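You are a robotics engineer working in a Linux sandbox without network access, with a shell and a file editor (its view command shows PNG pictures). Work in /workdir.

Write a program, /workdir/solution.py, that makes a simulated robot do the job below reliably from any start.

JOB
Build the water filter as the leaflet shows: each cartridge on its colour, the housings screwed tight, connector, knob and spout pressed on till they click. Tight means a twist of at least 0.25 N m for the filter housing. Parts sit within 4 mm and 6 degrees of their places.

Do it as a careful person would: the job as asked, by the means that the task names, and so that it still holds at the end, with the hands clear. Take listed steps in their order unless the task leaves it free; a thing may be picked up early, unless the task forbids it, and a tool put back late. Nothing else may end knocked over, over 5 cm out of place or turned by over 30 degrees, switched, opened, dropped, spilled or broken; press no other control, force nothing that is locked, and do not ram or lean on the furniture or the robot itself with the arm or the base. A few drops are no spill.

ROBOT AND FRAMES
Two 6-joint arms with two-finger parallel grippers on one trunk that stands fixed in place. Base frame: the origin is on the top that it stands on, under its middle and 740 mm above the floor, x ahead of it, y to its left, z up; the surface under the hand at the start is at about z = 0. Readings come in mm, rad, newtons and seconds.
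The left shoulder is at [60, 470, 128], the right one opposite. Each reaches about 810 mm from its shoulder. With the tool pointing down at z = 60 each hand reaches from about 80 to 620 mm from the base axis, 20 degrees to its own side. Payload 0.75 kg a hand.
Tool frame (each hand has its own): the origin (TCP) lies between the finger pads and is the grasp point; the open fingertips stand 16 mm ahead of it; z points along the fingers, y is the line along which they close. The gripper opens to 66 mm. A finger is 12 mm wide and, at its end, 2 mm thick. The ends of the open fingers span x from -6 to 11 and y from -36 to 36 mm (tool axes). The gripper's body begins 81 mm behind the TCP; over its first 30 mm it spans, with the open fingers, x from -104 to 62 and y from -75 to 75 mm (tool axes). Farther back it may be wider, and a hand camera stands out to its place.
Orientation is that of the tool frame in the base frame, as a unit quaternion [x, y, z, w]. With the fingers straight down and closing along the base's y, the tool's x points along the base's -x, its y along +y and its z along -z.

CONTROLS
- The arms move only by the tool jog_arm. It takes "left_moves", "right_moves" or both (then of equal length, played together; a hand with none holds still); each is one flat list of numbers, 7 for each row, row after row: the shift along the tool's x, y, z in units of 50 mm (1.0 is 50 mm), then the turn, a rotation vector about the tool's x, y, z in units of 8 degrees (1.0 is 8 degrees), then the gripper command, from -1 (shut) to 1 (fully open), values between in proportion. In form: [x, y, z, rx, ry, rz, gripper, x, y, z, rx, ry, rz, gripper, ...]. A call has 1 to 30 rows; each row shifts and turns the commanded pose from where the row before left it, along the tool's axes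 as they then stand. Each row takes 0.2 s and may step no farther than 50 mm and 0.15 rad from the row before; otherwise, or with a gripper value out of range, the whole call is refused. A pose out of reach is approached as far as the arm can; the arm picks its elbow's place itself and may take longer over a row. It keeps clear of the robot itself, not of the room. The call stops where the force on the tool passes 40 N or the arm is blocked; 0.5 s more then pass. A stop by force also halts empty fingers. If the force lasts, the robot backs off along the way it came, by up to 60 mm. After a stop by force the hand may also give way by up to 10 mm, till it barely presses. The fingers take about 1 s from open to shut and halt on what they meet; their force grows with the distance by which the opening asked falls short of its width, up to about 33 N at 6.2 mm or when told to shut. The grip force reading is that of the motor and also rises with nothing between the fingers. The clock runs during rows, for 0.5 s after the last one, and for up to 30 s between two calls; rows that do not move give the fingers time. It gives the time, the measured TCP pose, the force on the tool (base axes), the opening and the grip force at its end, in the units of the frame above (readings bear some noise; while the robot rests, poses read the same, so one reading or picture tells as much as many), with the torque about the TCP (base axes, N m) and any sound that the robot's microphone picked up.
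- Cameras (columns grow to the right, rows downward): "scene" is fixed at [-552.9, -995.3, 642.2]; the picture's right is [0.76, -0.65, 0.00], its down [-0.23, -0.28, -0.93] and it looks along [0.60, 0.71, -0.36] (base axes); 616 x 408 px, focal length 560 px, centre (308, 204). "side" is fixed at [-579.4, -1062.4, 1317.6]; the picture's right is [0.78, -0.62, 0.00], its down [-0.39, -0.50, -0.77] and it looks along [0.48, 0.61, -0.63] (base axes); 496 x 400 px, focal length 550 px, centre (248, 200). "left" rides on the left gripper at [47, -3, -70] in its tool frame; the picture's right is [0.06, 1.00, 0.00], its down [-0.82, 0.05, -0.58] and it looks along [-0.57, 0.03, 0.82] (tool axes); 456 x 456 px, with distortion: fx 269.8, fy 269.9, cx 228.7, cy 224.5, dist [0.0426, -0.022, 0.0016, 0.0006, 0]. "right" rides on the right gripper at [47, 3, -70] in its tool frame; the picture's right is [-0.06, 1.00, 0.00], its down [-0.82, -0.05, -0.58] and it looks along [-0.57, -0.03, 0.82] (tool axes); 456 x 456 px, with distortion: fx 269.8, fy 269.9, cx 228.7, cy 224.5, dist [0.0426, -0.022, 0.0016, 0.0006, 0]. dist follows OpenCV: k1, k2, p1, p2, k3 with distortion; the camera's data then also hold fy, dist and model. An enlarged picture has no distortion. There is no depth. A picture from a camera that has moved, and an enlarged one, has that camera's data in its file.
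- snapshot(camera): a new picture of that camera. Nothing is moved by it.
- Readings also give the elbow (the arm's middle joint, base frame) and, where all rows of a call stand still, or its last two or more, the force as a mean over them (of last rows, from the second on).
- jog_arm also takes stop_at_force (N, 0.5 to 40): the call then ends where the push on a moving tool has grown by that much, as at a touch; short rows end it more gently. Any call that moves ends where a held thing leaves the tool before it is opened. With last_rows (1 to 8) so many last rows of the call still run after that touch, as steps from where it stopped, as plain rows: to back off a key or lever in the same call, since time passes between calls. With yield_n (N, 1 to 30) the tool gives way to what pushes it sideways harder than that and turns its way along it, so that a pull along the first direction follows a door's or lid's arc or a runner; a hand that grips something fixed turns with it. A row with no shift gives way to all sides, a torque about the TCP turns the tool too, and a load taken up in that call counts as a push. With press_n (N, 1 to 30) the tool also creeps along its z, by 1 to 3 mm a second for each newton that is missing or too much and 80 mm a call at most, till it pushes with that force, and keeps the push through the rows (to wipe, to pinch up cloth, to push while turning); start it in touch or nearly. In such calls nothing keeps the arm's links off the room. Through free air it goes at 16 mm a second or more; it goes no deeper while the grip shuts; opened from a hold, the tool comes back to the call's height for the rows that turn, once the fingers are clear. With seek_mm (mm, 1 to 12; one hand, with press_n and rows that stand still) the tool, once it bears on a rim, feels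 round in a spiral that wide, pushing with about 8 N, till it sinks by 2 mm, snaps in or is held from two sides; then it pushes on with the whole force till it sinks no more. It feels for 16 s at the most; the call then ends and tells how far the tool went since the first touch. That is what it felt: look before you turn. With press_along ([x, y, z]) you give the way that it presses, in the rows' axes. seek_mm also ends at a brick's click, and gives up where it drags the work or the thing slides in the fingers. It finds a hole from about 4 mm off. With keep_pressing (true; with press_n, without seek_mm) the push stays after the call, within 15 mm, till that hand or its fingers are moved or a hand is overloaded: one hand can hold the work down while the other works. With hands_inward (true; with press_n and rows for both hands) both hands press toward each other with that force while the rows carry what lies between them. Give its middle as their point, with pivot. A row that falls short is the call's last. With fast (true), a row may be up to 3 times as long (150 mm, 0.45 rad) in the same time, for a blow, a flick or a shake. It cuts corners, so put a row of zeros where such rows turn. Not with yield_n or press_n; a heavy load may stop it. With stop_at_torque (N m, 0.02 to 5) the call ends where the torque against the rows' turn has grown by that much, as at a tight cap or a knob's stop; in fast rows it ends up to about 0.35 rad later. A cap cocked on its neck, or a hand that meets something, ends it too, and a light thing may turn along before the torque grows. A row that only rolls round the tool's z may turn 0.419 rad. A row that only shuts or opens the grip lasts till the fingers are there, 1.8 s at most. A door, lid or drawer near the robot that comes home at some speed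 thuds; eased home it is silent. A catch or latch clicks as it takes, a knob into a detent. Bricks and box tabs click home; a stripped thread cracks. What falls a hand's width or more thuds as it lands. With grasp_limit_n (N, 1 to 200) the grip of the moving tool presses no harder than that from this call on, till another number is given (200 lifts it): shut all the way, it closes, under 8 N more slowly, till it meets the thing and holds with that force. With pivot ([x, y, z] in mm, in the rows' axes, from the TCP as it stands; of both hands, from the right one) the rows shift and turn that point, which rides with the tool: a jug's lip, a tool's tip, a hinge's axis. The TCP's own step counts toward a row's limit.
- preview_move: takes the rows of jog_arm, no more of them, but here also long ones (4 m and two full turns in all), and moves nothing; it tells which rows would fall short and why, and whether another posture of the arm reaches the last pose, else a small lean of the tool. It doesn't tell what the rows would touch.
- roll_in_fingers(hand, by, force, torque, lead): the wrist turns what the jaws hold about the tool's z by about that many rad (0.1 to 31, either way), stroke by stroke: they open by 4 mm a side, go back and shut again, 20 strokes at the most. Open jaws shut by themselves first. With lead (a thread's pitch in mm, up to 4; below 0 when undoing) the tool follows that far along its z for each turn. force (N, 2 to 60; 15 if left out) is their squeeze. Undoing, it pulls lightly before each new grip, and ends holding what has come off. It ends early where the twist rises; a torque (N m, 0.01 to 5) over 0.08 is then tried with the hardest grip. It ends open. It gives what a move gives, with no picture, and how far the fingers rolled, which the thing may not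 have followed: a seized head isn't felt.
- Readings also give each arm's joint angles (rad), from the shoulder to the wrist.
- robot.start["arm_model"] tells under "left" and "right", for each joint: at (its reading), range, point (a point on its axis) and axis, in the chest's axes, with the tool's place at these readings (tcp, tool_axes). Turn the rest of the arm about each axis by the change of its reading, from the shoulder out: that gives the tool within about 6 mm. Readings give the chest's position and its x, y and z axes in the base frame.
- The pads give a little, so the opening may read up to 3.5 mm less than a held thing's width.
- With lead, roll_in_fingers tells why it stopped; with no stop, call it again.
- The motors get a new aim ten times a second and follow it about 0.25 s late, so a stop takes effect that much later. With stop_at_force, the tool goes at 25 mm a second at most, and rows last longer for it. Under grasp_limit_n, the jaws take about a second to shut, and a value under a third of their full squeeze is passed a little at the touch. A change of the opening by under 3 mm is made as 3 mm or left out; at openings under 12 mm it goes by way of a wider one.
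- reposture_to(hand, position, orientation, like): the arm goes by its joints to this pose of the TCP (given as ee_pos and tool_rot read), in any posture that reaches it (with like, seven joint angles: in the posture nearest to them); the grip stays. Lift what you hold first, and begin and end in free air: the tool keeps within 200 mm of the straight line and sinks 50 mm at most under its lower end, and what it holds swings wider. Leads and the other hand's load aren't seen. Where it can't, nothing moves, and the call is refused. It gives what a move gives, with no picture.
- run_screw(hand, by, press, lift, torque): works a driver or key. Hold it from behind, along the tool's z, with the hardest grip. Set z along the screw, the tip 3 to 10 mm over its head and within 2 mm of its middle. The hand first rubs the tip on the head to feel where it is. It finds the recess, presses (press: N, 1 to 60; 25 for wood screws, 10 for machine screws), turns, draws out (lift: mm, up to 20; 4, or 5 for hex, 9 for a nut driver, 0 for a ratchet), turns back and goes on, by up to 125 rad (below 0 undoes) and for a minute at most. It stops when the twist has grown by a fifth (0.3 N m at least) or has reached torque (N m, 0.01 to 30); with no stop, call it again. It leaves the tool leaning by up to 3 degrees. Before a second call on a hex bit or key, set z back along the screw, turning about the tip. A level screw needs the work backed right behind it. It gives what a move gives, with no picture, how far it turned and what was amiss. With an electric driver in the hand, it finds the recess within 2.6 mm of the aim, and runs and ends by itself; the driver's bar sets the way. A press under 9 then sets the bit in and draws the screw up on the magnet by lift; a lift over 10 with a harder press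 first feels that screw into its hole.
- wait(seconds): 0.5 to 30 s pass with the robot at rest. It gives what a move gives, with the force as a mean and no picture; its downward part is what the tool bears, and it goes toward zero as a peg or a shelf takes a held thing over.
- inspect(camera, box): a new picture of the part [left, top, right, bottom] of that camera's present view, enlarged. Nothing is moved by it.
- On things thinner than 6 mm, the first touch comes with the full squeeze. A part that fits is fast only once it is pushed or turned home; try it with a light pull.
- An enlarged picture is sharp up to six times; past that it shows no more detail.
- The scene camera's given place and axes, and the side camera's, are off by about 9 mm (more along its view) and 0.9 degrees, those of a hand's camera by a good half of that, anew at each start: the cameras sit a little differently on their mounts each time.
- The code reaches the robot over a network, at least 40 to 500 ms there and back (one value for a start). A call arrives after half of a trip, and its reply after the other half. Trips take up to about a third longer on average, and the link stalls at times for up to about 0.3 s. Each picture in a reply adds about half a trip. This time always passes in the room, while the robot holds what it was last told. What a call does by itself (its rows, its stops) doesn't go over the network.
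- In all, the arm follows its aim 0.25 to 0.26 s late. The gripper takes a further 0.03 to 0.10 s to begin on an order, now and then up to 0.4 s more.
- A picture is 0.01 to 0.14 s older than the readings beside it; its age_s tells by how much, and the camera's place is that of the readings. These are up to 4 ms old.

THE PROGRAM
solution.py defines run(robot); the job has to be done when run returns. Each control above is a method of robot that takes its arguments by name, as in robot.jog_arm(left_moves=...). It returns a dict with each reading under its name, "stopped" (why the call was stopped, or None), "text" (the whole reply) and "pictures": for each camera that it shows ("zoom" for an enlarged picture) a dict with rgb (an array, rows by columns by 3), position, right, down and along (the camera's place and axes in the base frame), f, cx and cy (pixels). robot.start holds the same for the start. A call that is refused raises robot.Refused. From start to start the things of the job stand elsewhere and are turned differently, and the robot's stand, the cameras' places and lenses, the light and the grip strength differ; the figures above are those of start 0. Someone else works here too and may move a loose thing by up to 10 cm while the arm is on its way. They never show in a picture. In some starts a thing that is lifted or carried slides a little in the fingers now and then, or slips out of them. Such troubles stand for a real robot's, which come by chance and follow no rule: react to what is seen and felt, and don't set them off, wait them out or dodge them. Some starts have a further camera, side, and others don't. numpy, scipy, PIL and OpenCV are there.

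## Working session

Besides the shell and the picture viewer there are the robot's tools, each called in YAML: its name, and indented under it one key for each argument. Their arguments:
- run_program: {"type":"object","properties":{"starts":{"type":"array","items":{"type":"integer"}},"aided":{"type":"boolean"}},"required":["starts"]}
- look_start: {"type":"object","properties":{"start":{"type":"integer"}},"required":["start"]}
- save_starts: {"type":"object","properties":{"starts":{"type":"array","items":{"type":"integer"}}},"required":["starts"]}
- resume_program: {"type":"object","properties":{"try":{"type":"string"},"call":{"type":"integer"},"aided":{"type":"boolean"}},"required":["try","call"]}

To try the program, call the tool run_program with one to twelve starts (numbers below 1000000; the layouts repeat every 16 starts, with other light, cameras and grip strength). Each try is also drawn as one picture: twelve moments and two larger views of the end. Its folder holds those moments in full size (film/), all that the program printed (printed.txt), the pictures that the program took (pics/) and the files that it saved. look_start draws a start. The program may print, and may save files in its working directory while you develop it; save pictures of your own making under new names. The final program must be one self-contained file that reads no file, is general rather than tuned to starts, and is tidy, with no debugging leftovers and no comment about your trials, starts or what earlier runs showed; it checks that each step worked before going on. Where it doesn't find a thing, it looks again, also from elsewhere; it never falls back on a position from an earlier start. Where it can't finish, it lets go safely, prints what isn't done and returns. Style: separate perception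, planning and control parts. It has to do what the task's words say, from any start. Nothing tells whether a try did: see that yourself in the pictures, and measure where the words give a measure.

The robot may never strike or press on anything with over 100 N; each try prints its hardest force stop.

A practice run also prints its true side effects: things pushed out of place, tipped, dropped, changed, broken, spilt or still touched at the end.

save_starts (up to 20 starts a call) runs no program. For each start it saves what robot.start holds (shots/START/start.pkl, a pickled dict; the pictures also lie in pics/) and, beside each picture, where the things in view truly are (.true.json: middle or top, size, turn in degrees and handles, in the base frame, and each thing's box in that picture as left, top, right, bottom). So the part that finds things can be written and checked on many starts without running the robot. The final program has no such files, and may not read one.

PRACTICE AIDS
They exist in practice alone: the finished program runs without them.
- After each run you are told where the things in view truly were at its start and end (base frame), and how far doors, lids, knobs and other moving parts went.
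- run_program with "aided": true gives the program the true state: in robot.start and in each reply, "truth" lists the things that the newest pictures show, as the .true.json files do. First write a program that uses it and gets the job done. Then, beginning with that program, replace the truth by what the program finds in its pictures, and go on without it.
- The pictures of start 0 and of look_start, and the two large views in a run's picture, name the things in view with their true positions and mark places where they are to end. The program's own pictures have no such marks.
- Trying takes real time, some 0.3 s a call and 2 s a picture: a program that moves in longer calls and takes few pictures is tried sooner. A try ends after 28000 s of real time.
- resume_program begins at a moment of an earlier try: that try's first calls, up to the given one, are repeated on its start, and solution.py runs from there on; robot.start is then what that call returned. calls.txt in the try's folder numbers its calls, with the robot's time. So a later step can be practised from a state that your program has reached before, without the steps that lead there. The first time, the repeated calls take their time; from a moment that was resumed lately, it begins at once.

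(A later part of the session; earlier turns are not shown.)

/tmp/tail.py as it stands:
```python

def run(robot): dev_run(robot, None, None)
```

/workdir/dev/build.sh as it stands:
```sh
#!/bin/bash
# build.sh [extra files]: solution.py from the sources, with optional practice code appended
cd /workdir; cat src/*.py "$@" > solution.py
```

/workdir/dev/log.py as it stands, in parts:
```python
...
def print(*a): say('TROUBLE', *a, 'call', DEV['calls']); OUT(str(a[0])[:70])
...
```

```bash
cd /workdir; cat src/d_fitting* src/f_finding*; cat dev/replay.py; cat dev/mk.sh; ls dev
```

```text
# ======================================================================
# Perception: fitting shapes to the edges in pictures
# ======================================================================

# How much thicker or thinner than its model a thing may look, which mustn't be taken for a change of distance.
SWELLING = 0.15


def picture_pose(picture):
    u, _, vt = np.linalg.svd(np.c_[picture["right"], picture["down"], picture["along"]])
    return pose(u @ vt, picture["position"])


class View:
    """A picture of a hand camera, with the readings at which it was taken."""

    def __init__(self, picture, linkage, joints, opening):
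        self.linkage, self.joints, self.opening = linkage, joints, opening
        self.focal = np.array([picture["f"], picture.get("fy", picture["f"])])
        self.centre = np.array([picture["cx"], picture["cy"]]) - 0.5
        self.lens = np.array(picture.get("dist", np.zeros(5)))
        self.rgb = np.asarray(picture["rgb"], np.uint8)
        self.size = np.array(self.rgb.shape[1::-1])
        self.image = cv2.GaussianBlur(self.rgb.astype(np.float32), (0, 0), 0.7)
        self.locate()

    def locate(self):
        """Place the camera, and mask the fingers, by the arm's present calibration."""
        self.tool = self.linkage.true_tool(self.joints)
        self.pose = self.tool @ self.linkage.camera_mount()
        self.from_world = inverse(self.pose)
        fingers = np.zeros(self.rgb.shape[:2], np.uint8)
        for side, k in itertools.product((1, -1), range(len(FINGER_SECTIONS) - 1)):
            corners = carry(self.tool, finger_corners(self.opening, side, FINGER_SECTIONS[k:k + 2]))
            cv2.fillConvexPoly(fingers, cv2.convexHull(self.project(corners).round().astype(np.int32)), 1)
        rim = self.focal[0] * (0.012 if self.linkage.calibrated else 0.09)
        self.clear = cv2.distanceTransform(1 - fingers, cv2.DIST_L2, 3) > rim

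    def pixels(self, points):
        """Pixels of points given in the camera's frame."""
        x = points[..., :2] / np.maximum(points[..., 2:], 1.0)
        k1, k2, p1, p2, _ = self.lens
        near = np.clip(x, -1, 1)
        r2, xy = (near ** 2).sum(-1, keepdims=True), near[..., :1] * near[..., 1:]
        x = x * (1 + k1 * r2 + k2 * r2 ** 2) + 2 * xy * [p1, p2] + (r2 + 2 * near ** 2) * [p2, p1]
        return np.clip(x * self.focal + self.centre, -2e4, 2e4)

    def project(self, points):
        return self.pixels(carry(self.from_world, points))

    def shows(self, pixels, border=2):
        inside = ((pixels >= border) & (pixels <= self.size - 1 - border)).all(-1)
        at = np.clip(pixels.round().astype(int), 0, self.size - 1)
        return inside & self.clear[at[..., 1], at[..., 0]]

    def meets_table(self, rays):
        ways = rays @ self.pose[:3, :3].T
        x = self.pose[0, 3] + ways[:, 0] * self.pose[2, 3] / np.maximum(-ways[:, 2], 1e-6)
        return (ways[:, 2] < -0.1) & (x > -70) & (x < 730)

    def sample(self, pixels, image=None):
        image = self.image if image is None else image
        at = pixels.astype(np.float32)
        return cv2.remap(image, at[..., 0], at[..., 1], cv2.INTER_LINEAR, borderMode=cv2.BORDER_REPLICATE)


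def outline(solid, step):
    """Points and tangents along the edges of a solid that is given in the camera's frame."""
    eye, half = -solid.frame[:3, 3] @ solid.frame[:3, :3], solid.half
    points, tangents = [np.zeros((0, 3))], [np.zeros((0, 3))]

    def add_line(a, b):
        n = max(1, int(np.linalg.norm(b - a) / step))
        points.append(a + (b - a) * (np.arange(n)[:, None] + 0.5) / n)
        tangents.append(np.tile(unit(b - a), (n, 1)))

    if not solid.is_round:
        for axis, i, j in itertools.product(range(3), (1, -1), (1, -1)):
            add_line(half * np.roll([-1, i, j], axis), half * np.roll([1, i, j], axis))
    else:
        for radius, z in itertools.product((solid.radius, solid.bore), (-half[2], half[2])):
            if radius and solid.rims:
                points.append(circle(radius, z, max(8, int(2 * np.pi * radius / step))))
                tangents.append(points[-1][:, [1, 0, 2]] * [-1, 1, 0] / radius)
        away = np.hypot(eye[0], eye[1])
        for side in (1, -1) if away > solid.radius else ():
            a = np.arctan2(eye[1], eye[0]) + side * np.arccos(solid.radius / away)
            foot = solid.radius * np.array([np.cos(a), np.sin(a), 0])
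            add_line(foot - half[2] * UP, foot + half[2] * UP)
    return carry(solid.frame, np.vstack(points)), np.vstack(tangents) @ solid.frame[:3, :3].T


@dataclass
class Edges:
    """Edge points that a view should show, with the change of colour along their outward normals."""
    points: np.ndarray
    pixels: np.ndarray
    normals: np.ndarray
    contrast: np.ndarray
    shiny: np.ndarray


def in_front_of(others, rays):
    """Those of the solids (camera frame) that any of the rays may meet."""
    if not others:
        return []
    centres = np.array([s.frame[:3, 3] for s in others])
    sizes = np.array([np.linalg.norm(s.half) for s in others])
    along = np.maximum(centres @ rays.T, 0).max(1)
    return [s for s, met in zip(others, (centres ** 2).sum(1) - along ** 2 < (sizes + 3) ** 2) if met]


def telling_colour(a, b):
    """The mix of channels that tells the colours a from b, even with one of them in shadow."""
    brighter = np.log(np.linalg.norm(a, axis=1, keepdims=True) / np.linalg.norm(b, axis=1, keepdims=True))
    return unit(a) - unit(b) + unit(unit(a) + unit(b)) * (brighter - np.clip(brighter, -0.3, 0.3))


def expected_edges(view, solids, others, most=260):
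    """The visible edges of the solids (base frame) among the others; None if there are too few."""
    solids, others = placed(solids, view.from_world), placed(others, view.from_world)
    span = 2 * max(np.linalg.norm(s.half) for s in solids)
    spacing = [max(min(5 * np.linalg.norm(s.frame[:3, 3]) / view.focal[0], span / 16), span / 120) for s in solids]
    outlines = [outline(s, step) for s, step in zip(solids, spacing)]
    points, tangents = map(np.vstack, zip(*outlines))
    owner = np.repeat(np.arange(len(solids)), [len(p) for p, _ in outlines])
    keep = np.flatnonzero((points[:, 2] > 20) & view.shows(view.pixels(points), 3))
    if len(keep) < 12:
        return None
    keep = keep[::1 + len(keep) // (4 * most)]
    points, tangents, owner = points[keep], tangents[keep], owner[keep]
    depth = np.linalg.norm(points, axis=1)
    across = unit(np.cross(points, tangents)) * depth[:, None] / 1500
    scene = solids + in_front_of(others, unit(points))
    rays = unit(np.vstack([points + across, points - across]))
    hit, which = cast(scene, rays)
    which[(which < 0) & ~view.meets_table(rays)] = -2
    hit, which = hit.reshape(2, -1), which.reshape(2, -1)
    colours = np.array([ANY_COLOUR if s.colour in CHANGEFUL else s.colour for s in scene] + [ANY_COLOUR, TABLE], float)
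    contrast = telling_colour(*colours[which])
    alike = np.linalg.norm(contrast, axis=1) < 0.08
    stands_out = np.abs(np.minimum(hit[0], 1e4) - np.minimum(hit[1], 1e4)) > 8
    own = which == owner
    keep = np.where(own, np.abs(hit - depth) < 5, hit > depth - 0.6).all(0)
    keep &= (own[0] != own[1]) & (stands_out | ~alike)
    if keep.sum() < 10:
        return None
    contrast[alike] = np.nan
    outward = np.where(own[0], -1, 1)[:, None]
    points, tangents, across, contrast = (a[keep] for a in (points, tangents, outward * across, outward * contrast))
    pixels = view.pixels(points)
    normals = unit(view.pixels(points + 0.1 * tangents) - pixels)[:, ::-1] * [-1, 1]
    normals *= np.sign(((view.pixels(points + across) - pixels) * normals).sum(1))[:, None]
    return Edges(points, pixels, normals, unit(contrast), np.isnan(colours[owner[keep], :1]))


def match_edges(view, edges, reach):
    """For each expected edge point: how many pixels off the picture has it, and how clearly."""
    offsets = np.linspace(-1, 1, 33) * (reach + 1)
    lines = edges.pixels[:, None] + offsets[:, None] * edges.normals[:, None]
    ahead, behind = (view.sample(lines + side * edges.normals[:, None]) for side in (1, -1))
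    change = ahead - behind
    unsigned = np.isnan(edges.contrast[:, :1])
    strength = np.where(unsigned, np.linalg.norm(change, axis=2),
                        np.einsum("nkc,nc->nk", change, np.nan_to_num(edges.contrast)))
    peak = view.shows(lines)
    peak[:, 1:-1] &= (strength[:, 1:-1] >= strength[:, :-2]) & (strength[:, 1:-1] > strength[:, 2:])
    clarity = peak * np.clip((strength / ((ahead + behind).mean(2) / 2 + 30) - 0.04) / 0.14, 0, 1)
    # Highlights on chrome are stronger than its outline, so there the outermost clear edge counts.
    farther_out = np.maximum.accumulate(clarity[:, :1:-1], 1)[:, ::-1]
    merit = np.where(edges.shiny, clarity[:, 1:-1] * (1 - 0.8 * farther_out),
                     np.sqrt(np.maximum(peak * strength, 0))[:, 1:-1]) * np.exp(-0.5 * (offsets[1:-1] / reach) ** 2)
    i, j = np.arange(len(merit)), merit.argmax(1) + 1
    a, b, c = strength[i, j - 1], strength[i, j], strength[i, j + 1]
    fraction = 0.5 * np.clip((a - c) / np.minimum(a - 2 * b + c, -1e-6), -1, 1)
    return offsets[j] + fraction * (offsets[1] - offsets[0]), clarity[i, j]


def edge_slopes(view, edges, centre):
    """Pixels that the edges move for a shift of the shape, a turn about the centre (base axes) and a swelling."""
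    moved = view.pixels(edges.points[:, None] + 0.01 * view.from_world[:3, :3].T) - edges.pixels[:, None]
    slopes = np.einsum("nkc,nc->nk", moved, edges.normals) / 0.01
    return np.c_[slopes, np.cross(carry(view.pose, edges.points) - centre, slopes), np.linalg.norm(slopes, axis=1)]


@dataclass
class Fit:
    pose: np.ndarray
    score: float = 0.0
    count: int = 0
    information: np.ndarray = field(default_factory=lambda: np.zeros((6, 6)))
    likeness: float = 0.0

    @property
    def merit(self):
        return self.score * max(self.likeness, 0.0)


def slack(shift_mm, turn_deg, axes=np.eye(3), pivot=(0, 0, 0)):
    """Information matrix of a guess that may be off by so much along and about the axes.

    The turns are about the pivot, which is given from the guess's origin.
    """
    spread = np.r_[np.broadcast_to(shift_mm, 3), np.broadcast_to(turn_deg, 3) * DEG]
    at_pivot = np.eye(6)
    at_pivot[:3, 3:] = np.cross(np.eye(3), pivot).T
    local = np.kron(np.eye(2), axes.T) @ at_pivot / spread[:, None]
    return local.T @ local


def keep_depth(view, point, frame, spread):
    """Information matrix that keeps a point of the thing in that frame at its distance from the camera."""
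    return slack((50, 50, spread), 90, swing(UP, unit(point - view.pose[:3, 3])), point - frame[:3, 3])


def fit_shape(views, solids, guess, prior, others=(), reaches=(7, 4, 2, 1.5)):
    """Move the shape from the guess till its edges lie on those of the views.

    The reaches, in pixels of an unenlarged picture, say how far to search in each round.
    """
    result = Fit(guess)
    for reach in reaches:
        found = []
        for view in views:
            edges = expected_edges(view, placed(solids, result.pose), others)
            if edges is not None:
                scale = max(1.0, view.focal[0] / 350)
                off, clarity = match_edges(view, edges, reach * scale)
                found.append(np.c_[edge_slopes(view, edges, result.pose[:3, 3]) / scale, off / scale, clarity])
        if not found:
            return Fit(guess)
        found = np.vstack(found)
        slopes, off, clarity = found[:, :7], found[:, 7], found[:, 8]
        pull, step = np.r_[prior @ difference(guess, result.pose), 0], np.zeros(7)
        for width in reach / np.array([1, 1.5, 2, 3]):
            weights = clarity / (1 + ((off - slopes @ step) / width) ** 2) ** 2
            weights *= min(1.0, 150 * len(views) / len(off)) / max(1.0, width) ** 2
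            information = (slopes.T * weights) @ slopes
            step = np.linalg.solve(information + block_diag(prior, SWELLING ** -2), (slopes.T * weights) @ off + pull)
        score = np.mean(clarity * (np.abs(off - slopes @ step) < 1))
        result = Fit(nudged(result.pose, step[:6]), score, len(off), information[:6, :6])
    return result


# ======================================================================
# Perception: finding things
# ======================================================================

CELL = 3.0
WHOLE_TABLE = np.array([[-30, -660], [690, 690]])


def colour_features(rgb):
    """Brightness and two colour differences, such that light and colour cast only add to them."""
    r, g, b = np.moveaxis(np.log(np.asarray(rgb, np.float32) + 25), -1, 0)
    return np.stack([(r + g + b) / 3, 0.9 * (r - g), 0.7 * (b - (r + g) / 2)], -1)


def covered(view, solids):
    """Mask of the pixels that the solids take up."""
    mask = np.zeros(view.rgb.shape[:2], np.uint8)
    for s in solids:
        if s.is_round:
            corners = np.vstack([circle(s.radius + 1, z) for z in (-s.half[2], s.half[2])])
        else:
            corners = lattice(*(np.linspace(-h, h, 5) for h in s.half + 1))
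        points = carry(view.from_world @ s.frame, corners)
        points = points[points[:, 2] > 10]
        if len(points):
            cv2.fillConvexPoly(mask, cv2.convexHull(view.pixels(points).round().astype(np.int32)), 1)
    return mask


def overhead(views, level, region, known):
    """The plane at that height as the views show it, the bare table being zero."""
    xs, ys = (np.arange(low, high, CELL) for low, high in region.T)
    cells = np.stack([*np.meshgrid(xs, ys, indexing="ij"), np.full((len(xs), len(ys)), level)], -1)
    total, weight = np.zeros(cells.shape, np.float32), np.zeros(cells.shape[:2], np.float32)
    for view in views:
        pixels = view.project(cells)
        seen = view.shows(pixels)
        if seen.sum() > 50:
            seen &= view.sample(pixels, covered(view, known)) == 0
        if seen.sum() <= 50:
            continue
        features = colour_features(view.sample(pixels))
        share = seen * (300 / np.linalg.norm(cells - view.pose[:3, 3], axis=-1)) ** 4
        total += share[..., None] * (features - np.median(features[seen], 0))
        weight += share
    return cells, total / np.maximum(weight, 1e-6)[..., None]


def solid_features(solids, which):
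    return colour_features(np.array([s.colour for s in solids] + [TABLE])[which])


def template(kind, frame):
    """The thing seen from above, with a mask of it and a margin around it."""
    steps = np.arange(-int(kind.size / 2 / CELL) - 6, int(kind.size / 2 / CELL) + 7) * CELL
    rays = unit(lattice(steps, steps, -4000))
    lowered = shift(z=-4000) @ frame
    _, which = cast(placed(kind.shape, lowered), rays)
    inside = (cast(placed(kind.hull, lowered), rays)[1] >= 0).reshape(len(steps), -1)
    mask = cv2.distanceTransform((~inside).astype(np.uint8), cv2.DIST_L2, 3) < np.clip(kind.size / 4, 9, 18) / CELL
    features = solid_features(kind.shape, which).reshape(*mask.shape, 3)
    return cv2.GaussianBlur(features, (0, 0), 0.8), mask.astype(np.float32)


def resemblance(picture, features, mask, yaw):
    """Correlation of the picture with the turned template, at each cell; faint contrast counts less."""
    middle = (len(mask) - 1) / 2
    turning = cv2.getRotationMatrix2D((middle, middle), yaw / DEG, 1)
    mask = cv2.warpAffine(mask, turning, mask.shape)
    features = cv2.warpAffine(features, turning, mask.shape, borderMode=cv2.BORDER_REPLICATE)
    features -= np.einsum("ijc,ij->c", features, mask) / mask.sum()
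    energy = np.einsum("ijc,ijc,ij", features, features, mask)

    def summed(image, kernel):
        return cv2.filter2D(image, -1, kernel, borderType=cv2.BORDER_CONSTANT)

    agreement = sum(summed(picture[..., c], features[..., c] * mask) for c in range(3))
    variance = summed((picture ** 2).sum(-1), mask) - (summed(picture, mask) ** 2).sum(-1) / mask.sum()
    return agreement / np.sqrt(energy * (np.maximum(variance, 0) + 0.25 * energy))


def guesses(kind, rest, views, region, known, count):
    """The poses in which the thing best matches the view from above."""
    margin = kind.size / 2 + 18
    cells, picture = overhead(views, rest.level, region + [[-margin], [margin]], known)
    features, mask = template(kind, rest.pose)
    yaws = np.arange(0, 360, 15 if kind.size < 130 else 7.5) * DEG if rest.has_heading else [0.0]
    scores = np.array([resemblance(picture, features, mask, yaw) for yaw in yaws])
    best = scores.max(0) * ((cells[..., :2] >= region[0]) & (cells[..., :2] <= region[1])).all(-1)
    found = []
    while len(found) < count and best.max() > 0.25:
        i, j = np.unravel_index(best.argmax(), best.shape)
        found.append(flat(*cells[i, j, :2], yaws[scores[:, i, j].argmax()]))
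        best[np.linalg.norm(cells - cells[i, j], axis=-1) < min(kind.size / 2, 45)] = 0
    turns = np.arange(0, 360, 180 if kind.size > 70 else 45) * DEG if rest.has_heading else [0.0]
    return [place @ about(2, angle) @ rest.pose for place in found for angle in turns]


def likeness(view, solids, others):
    """Correlation between the colours that the view shows on and around the solids, and those expected."""
    solids, others = placed(solids, view.from_world), placed(others, view.from_world)
    corners = np.vstack([carry(s.frame, lattice(*np.outer(s.half, [-1, 1]))) for s in solids])
    spots = np.clip(corners[:, :2] / np.maximum(corners[:, 2:], 10), -1, 1)
    low, high = spots.min(0), spots.max(0)
    rays = unit(lattice(*np.linspace(low - (high - low) / 6, high + (high - low) / 6, 36).T, 1))
    scene = solids + in_front_of(others, rays)
    _, which = cast(scene, rays)
    own = (which >= 0) & (which < len(solids))
    pixels = view.pixels(100 * rays)
    near = cv2.dilate(own.reshape(36, 36).astype(np.uint8), np.ones((9, 9))).ravel() > 0
    use = near & view.shows(pixels)
    if (use & own).sum() < 12:
        return 0.0
    expected, seen = solid_features(scene, which[use]), colour_features(view.sample(pixels[use][None])[0])
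    expected, seen = expected - expected.mean(0), seen - seen.mean(0)
    energy = (expected ** 2).sum() + 1e-6
    return (expected * seen).sum() / np.sqrt(energy * ((seen ** 2).sum() + 0.1 * energy))


def views_of(kind, frame, views, others, count=3):
    """The views that show the thing best: whole, large and not hidden."""
    points = carry(frame, surface_points(kind.hull))
    merits = []
    for view in views:
        local = carry(view.from_world, points)
        shown = view.shows(view.pixels(local)) & (local[:, 2] > 20)
        if others and shown.any():
            shown &= cast(placed(others, view.from_world), unit(local))[0] > np.linalg.norm(local, axis=1) - 15
        merits.append((shown.mean() > 0.25) * shown.mean() ** 2 * view.focal[0] / np.linalg.norm(local.mean(0)))
    return [views[k] for k in np.argsort(merits)[::-1][:count] if merits[k] > 0]


def surface_points(solids):
    """Points spread through the solids, a little under their surface."""
    def section(s):
        if s.is_round:
            return np.vstack([circle((s.radius + s.bore) / 2, 0, 3) * bool(s.bore), circle(0.88 * s.radius, 0, 8)])
        return lattice(*np.outer(s.half[:2], [-0.85, 0, 0.85]), 0)

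    return np.vstack([carry(s.frame, section(s) + z * s.half[2] * UP) for s in solids for z in (-0.9, 0, 0.9)])


def resting_slack(kind, frame, shift_mm):
    """How far a thing that rests on something may be from the pose."""
    upright_and_round = kind.is_round and abs(frame[2, 2]) > 0.9
    return slack((shift_mm, shift_mm, 1.5), (0.4, 0.4, 0.01 if upright_and_round else shift_mm * 1.5),
                 pivot=frame[:3, :3] @ kind.middle)


def judge(kind, views, guess, prior, others, reaches=(7, 4, 2, 1.5)):
    """Fit the thing from the guess, and rate the fit by its edges and its colours."""
    result = fit_shape(views, kind.shape, guess, prior, others, reaches)
    if result.count:
        result.likeness = np.mean([likeness(view, placed(kind.shape, result.pose), others) for view in views])
    if kind is SPOUT:
        # Chrome takes its colours from what is around it.
        result.likeness = (result.likeness + 0.6) / 2
    return result


def candidates(kind, views, others, hiding, region, count):
    """Fits of the kind, in all its ways to rest, within the region."""
    fits = []
    for rest in kind.rests:
        for guess in guesses(kind, rest, views, region, hiding, count):
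            best_views = views_of(kind, guess, views, others)
            if best_views:
                fits.append(judge(kind, best_views, guess, resting_slack(kind, guess, 6), others))
    return fits


def spot_base(view, expected=None):
    """The best fit of the base in one view of an arm that may be well off its readings."""
    wide = (14, 10, 7, 4, 2, 1.5)
    fits = [Fit(expected)] if expected is None else [judge(BASE, [view], expected, slack(12, 3), FURNITURE, wide)]
    if fits[0].score < 0.68:
        region = WHOLE_TABLE if expected is None else expected[:2, 3] + [[-70], [70]]
        fits += [judge(BASE, [view], guess, slack(20, (5, 5, 8)), FURNITURE, wide)
                 for guess in guesses(BASE, BASE.rests[0], [view], region, FURNITURE, 2)
                 if expected is None or guess[:3, 0] @ expected[:3, 0] > 0.9]
    return max(fits, key=lambda fit: fit.merit * min(fit.count / 140, 1))
exec(open('/workdir/dev/common.py').read())
def load_run(name):
    d=glob.glob(f'/workdir/runs/{name}*')[0]; D=pickle.load(open(d+'/views.pkl','rb')); K={}
    for side,(e,m) in D['arms'].items():
        K[side]=Linkage(side,m); K[side].errors=e; K[side].calibrated=True
    return D['views'],K
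def mkview(r,K):
    p=dict(r['pic']); p['rgb']=cv2.imdecode(p['rgb'],1); return View(p,K[r['side']],r['joints'],r['opening'])
def mkscene(st):
    S=Scene()
    for n,p in st['things']:
        if n==BASE.name: S.base.pose=p.copy(); S.things.append(S.base)
        else: S.things.append(Thing(KINDS[n],p.copy()))
    for k,(n,p) in enumerate(st['mounted']): S.mount(STEPS[k],p[2,3]) if isinstance(n,str) else S.mount(STEPS[n],p)
    S.fences=[Solid(f,h,BLACK) for f,h in st['fences']]
    return S
def mkload(l): return l and Load(KINDS[l[0]],Grip(l[1],l[2],0),l[3].copy())
def replay(r,K,verbose=True):
    v=mkview(r,K); im=v.rgb.copy(); im[~v.clear]=im[~v.clear]//2+np.uint8([0,0,50]); out=[]
    for name,st,a,b in r.get('uses',[]):
        S=mkscene(st)
        if name=='track': t=S.things[a]; ok=track(S,t,v,b); draw(v,t.kind.shape,t.pose,S.shapes(t),im=im)
        elif name=='seated':
            step=STEPS[a]; o=seated_pose(S,step,[v],b); ok=is_seated(o); draw(v,step.kind.shape,S.base.pose@step.pose(b)@(np.eye(4) if o is None else o),S.shapes(),im=im)
        else:
            l=mkload(a); held=placed(l.kind.shape,v.tool@l.pose) if l else []
            if name=='track_load': ok=track_load(S,v,l); draw(v,l.kind.shape,v.tool@l.pose,S.shapes(),im=im)
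            else:
                ok=track_base(S,v,l,(carry(S.base.pose,(*OUTLET,60)) if b is True else None) if isinstance(b,bool) else b) if name=='track_base' else refind_base(S,v,l); draw(v,S.base.kind.shape,S.base.pose,S.shapes(S.base)+held,im=im)
        out.append((name,ok))
    if verbose: print(out)
    return im
if __name__=='__main__' and sys.argv[0].endswith('replay.py'):
    R,K=load_run(sys.argv[1]); ims=[]
    for n in map(int,sys.argv[2:]):
        im=cv2.resize(replay(R[n],K),(456,456)); cv2.putText(im,'#%d'%n,(4,18),0,.6,(255,255,0),2); ims.append(im)
    grid(ims,min(3,len(ims)) if len(ims)!=4 else 2)
#!/bin/bash
# mk.sh STEPS [RUNDIR CKINDEX]: practice build; STEPS is a python expression or None
cd /workdir
if [ -n "$2" ]; then CK="'$(base64 -w0 runs/$2/ck$(printf %02d $3).pkl)'"; python3 -c "import pickle;print('resume at call',pickle.load(open('runs/$2/ck%02d.pkl'%$3,'rb'))['calls'])"; else CK=None; fi
printf "\ndef run(robot): dev_run(robot, $CK, $1)\n" > /tmp/tail.py
dev/build.sh dev/log.py $EXTRA /tmp/tail.py; python3 -m py_compile solution.py && rm -rf __pycache__
a_tmp.py
build.sh
c1.py
cal.pkl
cal3.pkl
common.py
e1.py
e10.py
e11.py
e12.py
e13.py
e13b.py
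e14.py
e15.py
e16.py
e17.py
e2.py
e3.py
e4.py
e5.py
e6.py
e7.py
e8.py
e9.py
log.py
mk.sh
p_servo.py
replay.py
t1.py
t10.py
t11.py
t12.py
t13.py
t14.py
t15.py
t16.py
t17.py
t18.py
t19.py
t2.py
t20.py
t21.py
t3.py
t4.py
t5.py
t6.py
t7.py
t8.py
t9.py
t_base0.py
t_cal3.py
t_cal4.py
t_cover.py
t_err.py
t_err2.py
t_geo0.py
t_geo1.py
t_geo2.py
t_geo3.py
t_geo4.py
t_geo5.py
t_hand.py
t_kin.py
t_kin2.py
t_lay.py
t_parts.py
t_stiff.py
x_cal.py
x_fit.py
x_lib.py
```

```bash
cd /workdir; cat dev/log.py; grep -a -n "^!" runs/039_start43/trace.txt | cut -c1-200 | head -60
```

```text
# ---------------- practice only: logging, checkpoints
import pickle, time, base64, traceback
np.set_printoptions(precision=1, suppress=True, linewidth=250)
T0 = time.time()
DEV = dict(calls=0, truth={}, trace=open('trace.txt', 'w'), views=[], last=None, pics=0, t=0)
import builtins
OUT = builtins.print
def note(*a): OUT(*a, file=DEV['trace'], flush=True)
def say(*a): note('!', *a)
def print(*a): say('TROUBLE', *a, 'call', DEV['calls']); OUT(str(a[0])[:70])
class Counting:
    def __init__(s, r): s.r = r; s.start = r.start; s.Refused = r.Refused
    def __getattr__(s, name):
        f = getattr(s.r, name)
        def call(**kw):
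            DEV['calls'] += 1
            try: rep = f(**kw)
            except s.r.Refused as e: say('REFUSED', name, str(e)[:200]); raise
            DEV['t'] = rep.get('t', DEV['t']); DEV['last'] = rep
            if rep.get('pictures'): DEV['truth'] = rep.get('truth') or []; DEV['pics'] += 1
            if rep.get('stopped'): say('  STOPPED', name, rep['stopped'], 'call', DEV['calls'])
            if rep.get('heard'): say('  HEARD', rep['heard'], 'call', DEV['calls'])
            if name == 'roll_in_fingers': say('  rolled', rep.get('fingers rolled'), rep.get('strokes'))
            return rep
        return call
def truth_near(name, p):
    t = [x for x in DEV['truth'] if x['name'] == name]
    return min(t, key=lambda x: np.linalg.norm(np.array(x['centre']) - p)) if t else None
def tstr(name, p):
    t = truth_near(name, p)
    return '' if not t else 'TRUE %s y%.0f t%s z%s' % (np.array(t['centre']), t['yaw'], t['tilt'], t['foot_top_z'])
_as_view = Arm.as_view
def as_view(self, p):
    v = _as_view(self, p); v.number = len(DEV['views'])
    DEV['views'].append(dict(side=self.side, pic={k: (cv2.imencode('.png', np.ascontiguousarray(p[k]))[1] if k == 'rgb' else p[k]) for k in p}, joints=v.joints, opening=v.opening, call=DEV['calls'], truth=DEV['truth']))
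    return v
Arm.as_view = as_view
def scene_state(S):
    return dict(things=[(t.kind.name, t.pose.copy()) for t in S.things], mounted=[(STEPS.index(k), t.pose[2, 3]) for k, t in S.mounted.items()],
                fences=[(s.frame, s.half) for s in S.fences])
def load_state(l): return l and (l.kind.name, l.grip.tool, l.grip.width, l.pose.copy())
def fitstr(): return ' '.join('%.2f/%.2f/%d' % (f.score, f.likeness, f.count) for f in DEV['fits'][:7])
def wrap_tracker(name):
    fn = globals()[name]
    def w(scene, *a):
        DEV['fits'] = []
        view = a[1] if name == 'track' else a[0]
        obj = a[0] if name == 'track' else a[1] if name == 'track_load' else scene.base
        before = obj.pose.copy()
        DEV['views'][view.number].setdefault('uses', []).append((name, scene_state(scene), scene.things.index(obj) if name == 'track' else load_state(a[1]), a[2] if len(a) > 2 else None))
        r = fn(scene, *a)
        d = difference(obj.pose, before)
        p = view.tool @ obj.pose if name == 'track_load' else obj.pose
        mid = carry(p, obj.kind.middle if 'base' not in name else [0, 0, 29])
        (note if r else say)('   %s #%d %s %s d%s r%s at %s %s' % (name, view.number, r, fitstr(), d[:3], d[3:] / DEG, mid, tstr(obj.kind.name, mid)))
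        return r
    globals()[name] = w
for _n in ('track', 'track_base', 'track_load', 'refind_base'): wrap_tracker(_n)
_seated_pose = seated_pose
def seated_pose(scene, step, views, height):
    if not views: return _seated_pose(scene, step, views, height)
    DEV['views'][views[0].number].setdefault('uses', []).append(('seated', scene_state(scene), STEPS.index(step), height)); DEV['fits'] = []
    o = _seated_pose(scene, step, views, height); p = carry(scene.base.pose @ step.pose(height), step.kind.middle)
    m = [f.merit for f in DEV['fits']]
    say('  seated #%d %s %.2f vs %.2f' % (views[0].number, is_seated(o), m[0], max(m[1:])), *(() if o is None else (o[:3, 3], turn_vector(o[:3, :3]) / DEG)), tstr(step.kind.name, p))
    return o
_fit_shape = fit_shape
def fit_shape(*a, **k):
    f = _fit_shape(*a, **k); DEV.setdefault('fits', []).append(f); return f
_roll = Arm.roll
def roll(self, to, pace, **k):
    try: _roll(self, to, pace, **k)
    finally: note('      %d roll to %.2f pace %.2f q6 %.2f twist %.2f f%s at %s w%.1f' % (DEV['calls'], to, pace, self.joints[5], -np.array(DEV['last'][self.side + '_wrist_torque']) @ self.tool[:3, 2], self.force, self.tool[:3, 3], self.opening))
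Arm.roll = roll
_step = Stroke.step
def step_(self, advance, is_guided=False):
    try: _step(self, advance, is_guided)
    finally:
        a = self.arm; f = a.force; lat = f - self.along * (f @ self.along)
        lag = (carry(a.linkage.true_tool(a.aim), self.point) - carry(a.tool, self.point)) @ self.along
        note('      %d adv%.1f left%.1f off%.1f tw%.1f push%.0f(%.0f) lag%.1f lat%.0f w%.1f' % (DEV['calls'], advance, self.left, np.linalg.norm(self.aside), np.linalg.norm(difference(self.goal, a.tool)[3:]) / DEG, self.push, -f @ self.along, lag, np.linalg.norm(lat), a.opening))
Stroke.step = step_
def wrap_method(cls, name):
    fn = getattr(cls, name)
    def w(self, *a, **k):
        note('  >', name, DEV['calls'])
        r = fn(self, *a, **k)
        if name == 'pick': say('  picked w%.1f grip %.1f' % (self.arm.opening, DEV['last'][self.arm.side + '_gripper_force']))
        if name == 'enter': say('  enter', r, 'left %.1f push %.0f' % (a[1].left, a[1].push), 'call', DEV['calls'])
        return r
    setattr(cls, name, w)
for _n in ('approach', 'pass_on', 'pick', 'hover', 'release', 'set_down', 'insert', 'enter', 'tighten', 'recover'): wrap_method(Job, _n)
_plan_step = plan_step
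def plan_step(linkages, scene, step, failures):
    tr = _plan_step(linkages, scene, step, failures)
    say(' plan %s at %s %s slope %.0f cost %.1f' % (step.kind.name, tr.thing.middle[:2].round(), 'LR'[linkages.index(tr.linkage)], np.degrees(np.arcsin(-tr.grip.tool[2, 2])), tr.cost),
        'f' * int(tr.grip.tool[2, 0] > .01), 'PASS' * len(tr.passes), '' if tr.table_pose is None else 'STAGE %s up %.0f' % (tr.table_pose[:3, 3], tr.table_pose[2, 2]))
    return tr
KINDS = {k.name: k for k in [BASE, RING, BOARD, HOLDER, HOUSING, CONNECTOR, KNOB, SPOUT, LEAFLET, *CARTRIDGES.values()]}
def save(job, index):
    c = job.cell
    st = dict(index=index, calls=DEV['calls'], scene=scene_state(c.scene), arm=c.arms.index(job.arm), parked=[a in c.parked for a in c.arms],
              arms=[dict(errors=a.linkage.errors, mount=a.linkage.mount, aim=a.aim, known=a.aim_is_known, jaws=a.jaws) for a in c.arms])
    pickle.dump(st, open('ck%02d.pkl' % index, 'wb'))
def restore(job, st):
    c = job.cell; S = c.scene
    for a, d, p in zip(c.arms, st['arms'], st['parked']):
        a.linkage.errors, a.linkage.mount, a.linkage.calibrated = d['errors'], d['mount'], True
        a.aim, a.aim_is_known, a.jaws = d['aim'], d['known'], d['jaws']
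        if p: c.parked.add(a)
    for n, p in st['scene']['things']:
        if n == BASE.name: S.base.pose = p; S.things.append(S.base)
        else: S.things.append(Thing(KINDS[n], p))
    for k, (n, p) in enumerate(st['scene']['mounted']): S.mount(STEPS[k], p[2, 3]) if isinstance(n, str) else S.mount(STEPS[n], p)
    S.fences = [Solid(f, h, BLACK) for f, h in st['scene']['fences']]
    job.arm = c.arms[st['arm']]; DEV['calls'] += st['calls']
def dev_run(robot, checkpoint=None, steps=None):
    robot = Counting(robot); job = None
    try:
        if checkpoint: robot.start = robot.wait(seconds=0.5)
        job = Job(robot); first = 0
        if checkpoint:
            st = pickle.loads(base64.b64decode(checkpoint)); restore(job, st); first = st['index']
        else:
            job.cell.survey(); S = job.scene
            say('surveyed %.0fs' % (time.time() - T0), 'missing', [k.name for k in KINDS.values() if k is not BASE and S.missing(k) > 0], 'base', S.base.pose[:2, 3], round(heading(S.base.pose) / DEG))
        for i in (steps if steps is not None else range(first, len(STEPS))):
            save(job, i); say('STEP %d call %d t %.0f real %.0f' % (i, DEV['calls'], DEV['t'], time.time() - T0))
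            job.do(STEPS[i])
        save(job, i + 1); say('END call %d t %.0f real %.0f' % (DEV['calls'], DEV['t'], time.time() - T0))
        OUT('DONE', 'calls', DEV['calls'], 'real %.0f' % (time.time() - T0))
    except Trouble as e:
        say('GIVEN UP', e); OUT('GIVEN UP', e, 'call', DEV['calls'])
    except Exception:
        say('call', DEV['calls'], traceback.format_exc()); OUT(traceback.format_exc()[-300:])
    try: job.finish()
    except Exception: say('call', DEV['calls'], traceback.format_exc()); OUT(traceback.format_exc()[-300:])
    if job: pickle.dump(dict(views=DEV['views'], arms={a.side: (a.linkage.errors, a.linkage.mount) for a in job.cell.arms}), open('views.pkl', 'wb'))
1:! surveyed 395s missing [] base [375.3 155.3] 80
2:! STEP 0 call 70 t 163 real 395
3:!  plan sealing ring at [415. 405.] L slope 90 cost 6.1   
26:!   picked w5.0 grip 32.8
52:!   enter True left -1.2 push 1 call 114
61:!   seated #35 True 0.81 vs 0.66 [ 0.2 -1.1 -3. ] [-0.5 -0.9  0. ] TRUE [369. 138.  37.] y122 t0 z[34.0, 39.0]
62:! STEP 1 call 122 t 223 real 479
63:!  plan sealing ring at [235. 418.] L slope 90 cost 6.4   
100:! TROUBLE sealing ring: the arm is at the end of its reach call 156
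106:!  plan sealing ring at [233. 419.] L slope 90 cost 6.6   
145:! TROUBLE sealing ring: the arm is at the end of its reach call 198
151:!  plan sealing ring at [233. 418.] L slope 90 cost 6.9   
185:!   picked w4.4 grip 33.0
209:!   enter True left -0.2 push 1 call 257
217:!   seated #44 True 0.81 vs 0.48 [-0.2 -1.4 -2.5] [-0.1  0.4  0. ] TRUE [355.  53.  37.] y-147 t0 z[34.0, 39.0]
218:! STEP 2 call 264 t 362 real 637
219:!  plan sealing ring at [325. 412.] L slope 90 cost 6.8   
241:!   picked w4.8 grip 33.0
266:!   enter True left 0.7 push 0 call 306
275:!   seated #49 True 0.84 vs 0.50 [-0.3  0.4 -3. ] [ 0.4 -3.   0. ] TRUE [383. 222.  37.] y-136 t0 z[34.0, 39.0]
276:! STEP 3 call 314 t 407 real 683
277:!  plan carbon cartridge at [246. 504.] L slope 90 cost 0.3   
299:!   picked w34.8 grip 32.3
333:!   enter True left -2.2 push 9 call 364
341:!   seated #54 True 0.66 vs 0.26 [ 0.5  1.8 -2.4] [ 1.1 -0.8 -0. ] TRUE [369. 137.  82.] y176 t0 z[34.0, 129.0]
342:! STEP 4 call 372 t 462 real 736
343:!  plan sediment cartridge at [529. 459.] L slope 90 cost 0.3   
366:!   picked w34.1 grip 33.2
409:!   enter True left -1.7 push 11 call 432
417:!   seated #59 True 0.61 vs 0.25 [ 0.2  0.2 -1.5] [ 0.1 -0.3  0. ] TRUE [354.  55.  82.] y-87 t0 z[34.0, 129.0]
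418:! STEP 5 call 440 t 520 real 793
419:!  plan mineral cartridge at [175. 607.] L slope 90 cost 0.3   
440:!   picked w35.0 grip 32.9
474:!   enter True left -1.3 push 9 call 489
482:!   seated #64 True 0.62 vs 0.15 [ 0.5 -0.  -2.3] [-0.1 -0.1 -0. ] TRUE [382. 222.  82.] y-13 t0 z[34.0, 129.0]
483:! STEP 6 call 497 t 572 real 865
484:!  plan filter housing at [212. -91.] L slope 30 cost 0.7 f  
511:!   picked w54.1 grip 33.3
547:!   enter True left -0.2 push 9 call 554
555:!   seated #69 True 0.43 vs 0.43 [-0.2  0.  -0.6] [ 0.4 -0.1  0. ] TRUE [368. 137.  99.] y168 t0 z[48.0, 150.0]
588:!   STOPPED jog_arm stopped in row 19 (left hand): the torque grew by the amount asked; the commanded pose is now the measured one call 609
596:! STEP 7 call 617 t 718 real 1078
597:!  plan filter housing at [ 210. -229.] R slope 30 cost 0.7 f  
619:!   picked w53.9 grip 32.6
623:!    track_load #73 False 0.36/0.00/188 0.38/0.00/188 0.33/0.00/196 0.28/0.00/179 0.34/0.00/149 0.29/0.00/145 0.37/0.00/187 d[0. 0. 0.] r[0. 0. 0.] at [356.4  50.7 242. ] TRUE [352.  53. 242.] y-1
658:!   enter True left 1.7 push 8 call 674
666:!   seated #75 True 0.41 vs 0.42 [-0.1 -0.2 -0.5] [0.3 0.2 0. ] TRUE [353.  54.  99.] y-177 t0 z[48.0, 150.0]
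696:!   STOPPED jog_arm stopped in row 11 (left hand): the torque grew by the amount asked; the commanded pose is now the measured one call 729
703:! STEP 8 call 736 t 875 real 1330
704:!  plan filter housing at [ 336. -120.] L slope 30 cost 0.7 f  
728:!   picked w54.5 grip 33.1
732:!    track_load #79 False 0.34/0.00/194 0.38/0.00/197 0.19/0.00/206 0.22/0.00/189 0.25/0.00/183 0.29/0.00/149 0.39/0.00/206 d[0. 0. 0.] r[0. 0. 0.] at [385.5 217.8 239.4] TRUE [383. 220. 240.] y63
767:!   enter True left -1.9 push 7 call 793
775:!   seated #81 True 0.42 vs 0.41 [-0.3  0.2 -1. ] [-0.1 -0.1  0. ] TRUE [381. 222.  99.] y63 t0 z[48.0, 150.0]
801:!   STOPPED jog_arm stopped in row 19 (left hand): the torque grew by the amount asked; the commanded pose is now the measured one call 841
809:! STEP 9 call 849 t 1009 real 1557
810:!  plan flow knob at [180. 116.] L slope 90 cost 0.9   
833:!   picked w26.6 grip 32.9
856:!   enter False left 9.6 push 15 call 889
887:!   enter False left 12.3 push 15 call 917
```

```bash
cd /workdir; grep -a -n "^!" runs/039_start47/trace.txt | cut -c1-200 | head -70; python3 - <<'E'
import pickle
d=pickle.load(open('/workdir/shots/0/start.pkl','rb'))
for s in ('left','right'):
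    print(s)
    for k,v in d['arm_model'][s].items():
        if k=='joints':
            for j in v: print(j)
        else: print(k,v)
E
```

```text
1:! surveyed 459s missing [] base [176.6  58.6] 91
2:! STEP 0 call 69 t 177 real 459
3:!  plan sealing ring at [368. 330.] L slope 90 cost 6.3   
26:!   picked w5.0 grip 33.2
56:!   enter True left -0.9 push 2 call 117
65:!   seated #35 True 0.81 vs 0.74 [-0.2 -0.2 -1.6] [-1.3  0.2  0. ] TRUE [184.  40.  37.] y-68 t0 z[34.0, 39.0]
66:! STEP 1 call 125 t 241 real 551
67:!  plan sealing ring at [191. 362.] L slope 90 cost 6.6   
109:! TROUBLE sealing ring: the arm is at the end of its reach call 164
115:!  plan sealing ring at [280. 346.] L slope 90 cost 6.8   
137:!   picked w4.9 grip 33.2
164:!   enter True left 0.1 push -0 call 213
172:!   seated #42 True 0.77 vs 0.45 [ 0.5 -0.3 -1.9] [ 0.1 -3.3 -0. ] TRUE [186. -43.  37.] y130 t0 z[34.0, 39.0]
173:! STEP 2 call 220 t 334 real 649
174:!  plan sealing ring at [191. 363.] L slope 90 cost 6.8   
196:!   picked w4.7 grip 33.3
220:!   enter True left -0.7 push 0 call 260
228:!   seated #47 True 0.80 vs 0.48 [ 0.3 -0.4 -3. ] [ 1.2 -4.2 -0. ] TRUE [181. 127.  37.] y-21 t0 z[34.0, 39.0]
229:! STEP 3 call 267 t 375 real 694
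230:!  plan carbon cartridge at [542. 417.] L slope 90 cost 0.2   
252:!   picked w34.6 grip 33.0
289:!   enter True left -1.2 push 11 call 320
297:!   seated #52 True 0.61 vs 0.25 [-0.2 -0.  -0.8] [-0.1  0.   0. ] TRUE [184.  41.  82.] y24 t0 z[34.0, 129.0]
298:! STEP 4 call 328 t 428 real 742
299:!  plan sediment cartridge at [338. 197.] L slope 75 cost 0.4   
322:!   picked w33.8 grip 33.5
363:!   enter True left -0.4 push 9 call 386
372:!   seated #57 True 0.59 vs 0.15 [-0.3 -0.5 -0.4] [-0.3  0.  -0. ] TRUE [186. -43.  82.] y153 t0 z[34.0, 129.0]
373:! STEP 5 call 395 t 483 real 801
374:!  plan mineral cartridge at [373. 123.] L slope 90 cost 0.2   
396:!   picked w34.4 grip 32.6
436:!   enter True left -0.4 push 11 call 451
444:!   seated #62 True 0.59 vs 0.19 [ 1.1 -0.2  0.1] [-0.  -0.2 -0. ] TRUE [182. 127.  82.] y169 t0 z[34.0, 129.0]
445:! STEP 6 call 459 t 534 real 875
446:!  plan filter housing at [ 265. -273.] R slope 20 cost 1.4 f  
468:!   picked w53.8 grip 32.7
494:!    track_load #66 False 0.35/0.00/201 0.36/0.00/192 0.36/0.00/202 0.34/0.00/200 0.35/0.00/199 0.30/0.00/202 0.38/0.00/192 d[0. 0. 0.] r[0. 0. 0.] at [177.3  38.9 108.9] TRUE [186.  41. 111.] y-1
515:!   enter True left -1.0 push 7 call 523
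522:!   seated #67 True 0.36 vs 0.35 [-0.1  0.3 -0.4] [-0.5  0.  -0. ] TRUE [184.  41.  99.] y-16 t0 z[48.0, 150.0]
550:!   STOPPED jog_arm stopped in row 19 (left hand): the torque grew by the amount asked; the commanded pose is now the measured one call 573
558:! STEP 7 call 581 t 683 real 1109
559:!  plan filter housing at [  45. -210.] R slope 10 cost 1.8 f  
581:!   picked w53.6 grip 32.9
618:!   enter True left -0.3 push 9 call 635
625:!   seated #73 True 0.42 vs 0.41 [-0.5  0.2  0.3] [ 0.1  0.2 -0. ] TRUE [186. -43.  99.] y-73 t0 z[48.0, 150.0]
652:!   STOPPED jog_arm stopped in row 19 (right hand): the torque grew by the amount asked; the commanded pose is now the measured one call 683
660:! STEP 8 call 691 t 820 real 1332
661:!  plan filter housing at [  88. -319.] R slope 20 cost 7.3   STAGE [365. 145.   0.] up 1
735:! TROUBLE filter housing: the arm doesn't follow its aim call 763
741:!  plan filter housing at [  88. -320.] R slope 10 cost 8.0   STAGE [365. 145.   0.] up 1
821:! TROUBLE filter housing: the arm doesn't follow its aim call 847
827:!  plan filter housing at [  88. -320.] R slope -0 cost 8.9   STAGE [365. 145.   0.] up 1
862:! TROUBLE filter housing: the arm is at the end of its reach call 885
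868:!  plan filter housing at [  89. -320.] R slope 10 cost 8.8 f  STAGE [409.2  50.5  28.3] up 0
905:! TROUBLE filter housing: the arm is at the end of its reach call 926
911:!  plan filter housing at [  88. -319.] R slope 30 cost 8.0   STAGE [320. 190.   0.] up 1
985:! TROUBLE filter housing: the arm doesn't follow its aim call 1005
991:!  plan filter housing at [  88. -320.] R slope 20 cost 8.9 f  STAGE [409.2 110.5  28.3] up 0
1053:! TROUBLE filter housing: the arm is at the end of its reach call 1071
1059:!  plan filter housing at [  88. -319.] R slope -0 cost 8.7 f  STAGE [420.5 -79.2  28.3] up 0
1096:! TROUBLE filter housing: the arm is at the end of its reach call 1111
1102:! GIVEN UP the filter housing didn't get into its place
left
at [0.30142, -0.35622, 0.0, 1.77064, -0.00157, 1.74097, 0.29967]
range [[-3.05433, 3.05433], [-1.81514, 1.22173], [0.0, 0.0], [0.03491, 3.10669], [-3.05433, 3.05433], [-1.8326, 2.19911], [-3.05433, 3.05433]]
point [[60.0, 470.0, -48.0], [60.0, 470.0, 0.0], [60.0, 470.0, 0.0], [13.4, 484.5, 302.0], [202.0, 425.8, 333.1], [296.4, 396.5, 348.7], [295.0, 397.1, 244.0]]
axis [[0.0, 0.0, -1.0], [0.2969, 0.9549, 0.0], [0.0, 0.0, 0.0], [0.2969, 0.9549, 0.0], [-0.9433, 0.2933, -0.1558], [0.2967, 0.955, 0.0015], [0.0126, -0.0055, 0.9999]]
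slides [False, False, False, False, False, False, False]
tcp [293.9, 397.6, 149.0]
tool_axes [[-0.9999, 0.0007, 0.0118], [0.0007, 1.0, 0.0055], [-0.0118, 0.0055, -0.9999]]
right
at [0.00192, -0.06615, 0.0, 1.73119, -0.00209, 1.49103, -0.00401]
range [[-3.05433, 3.05433], [-1.81514, 1.22173], [0.0, 0.0], [0.03491, 3.10669], [-3.05433, 3.05433], [-1.8326, 2.19911], [-3.05433, 3.05433]]
point [[60.0, -470.0, -48.0], [60.0, -470.0, 0.0], [60.0, -470.0, 0.0], [99.6, -469.9, 303.3], [298.7, -469.5, 284.5], [398.2, -469.3, 275.1], [396.7, -469.6, 170.4]]
axis [[0.0, 0.0, 1.0], [-0.002, 1.0, 0.0], [0.0, 0.0, 0.0], [-0.002, 1.0, 0.0], [0.9956, 0.0019, -0.0941], [-0.0021, 1.0, -0.002], [-0.0145, -0.0021, -0.9999]]
slides [False, False, False, False, False, False, False]
tcp [395.4, -469.8, 75.4]
tool_axes [[-0.9999, -0.0053, 0.0137], [-0.0054, 1.0, -0.002], [-0.0137, -0.0021, -0.9999]]
```

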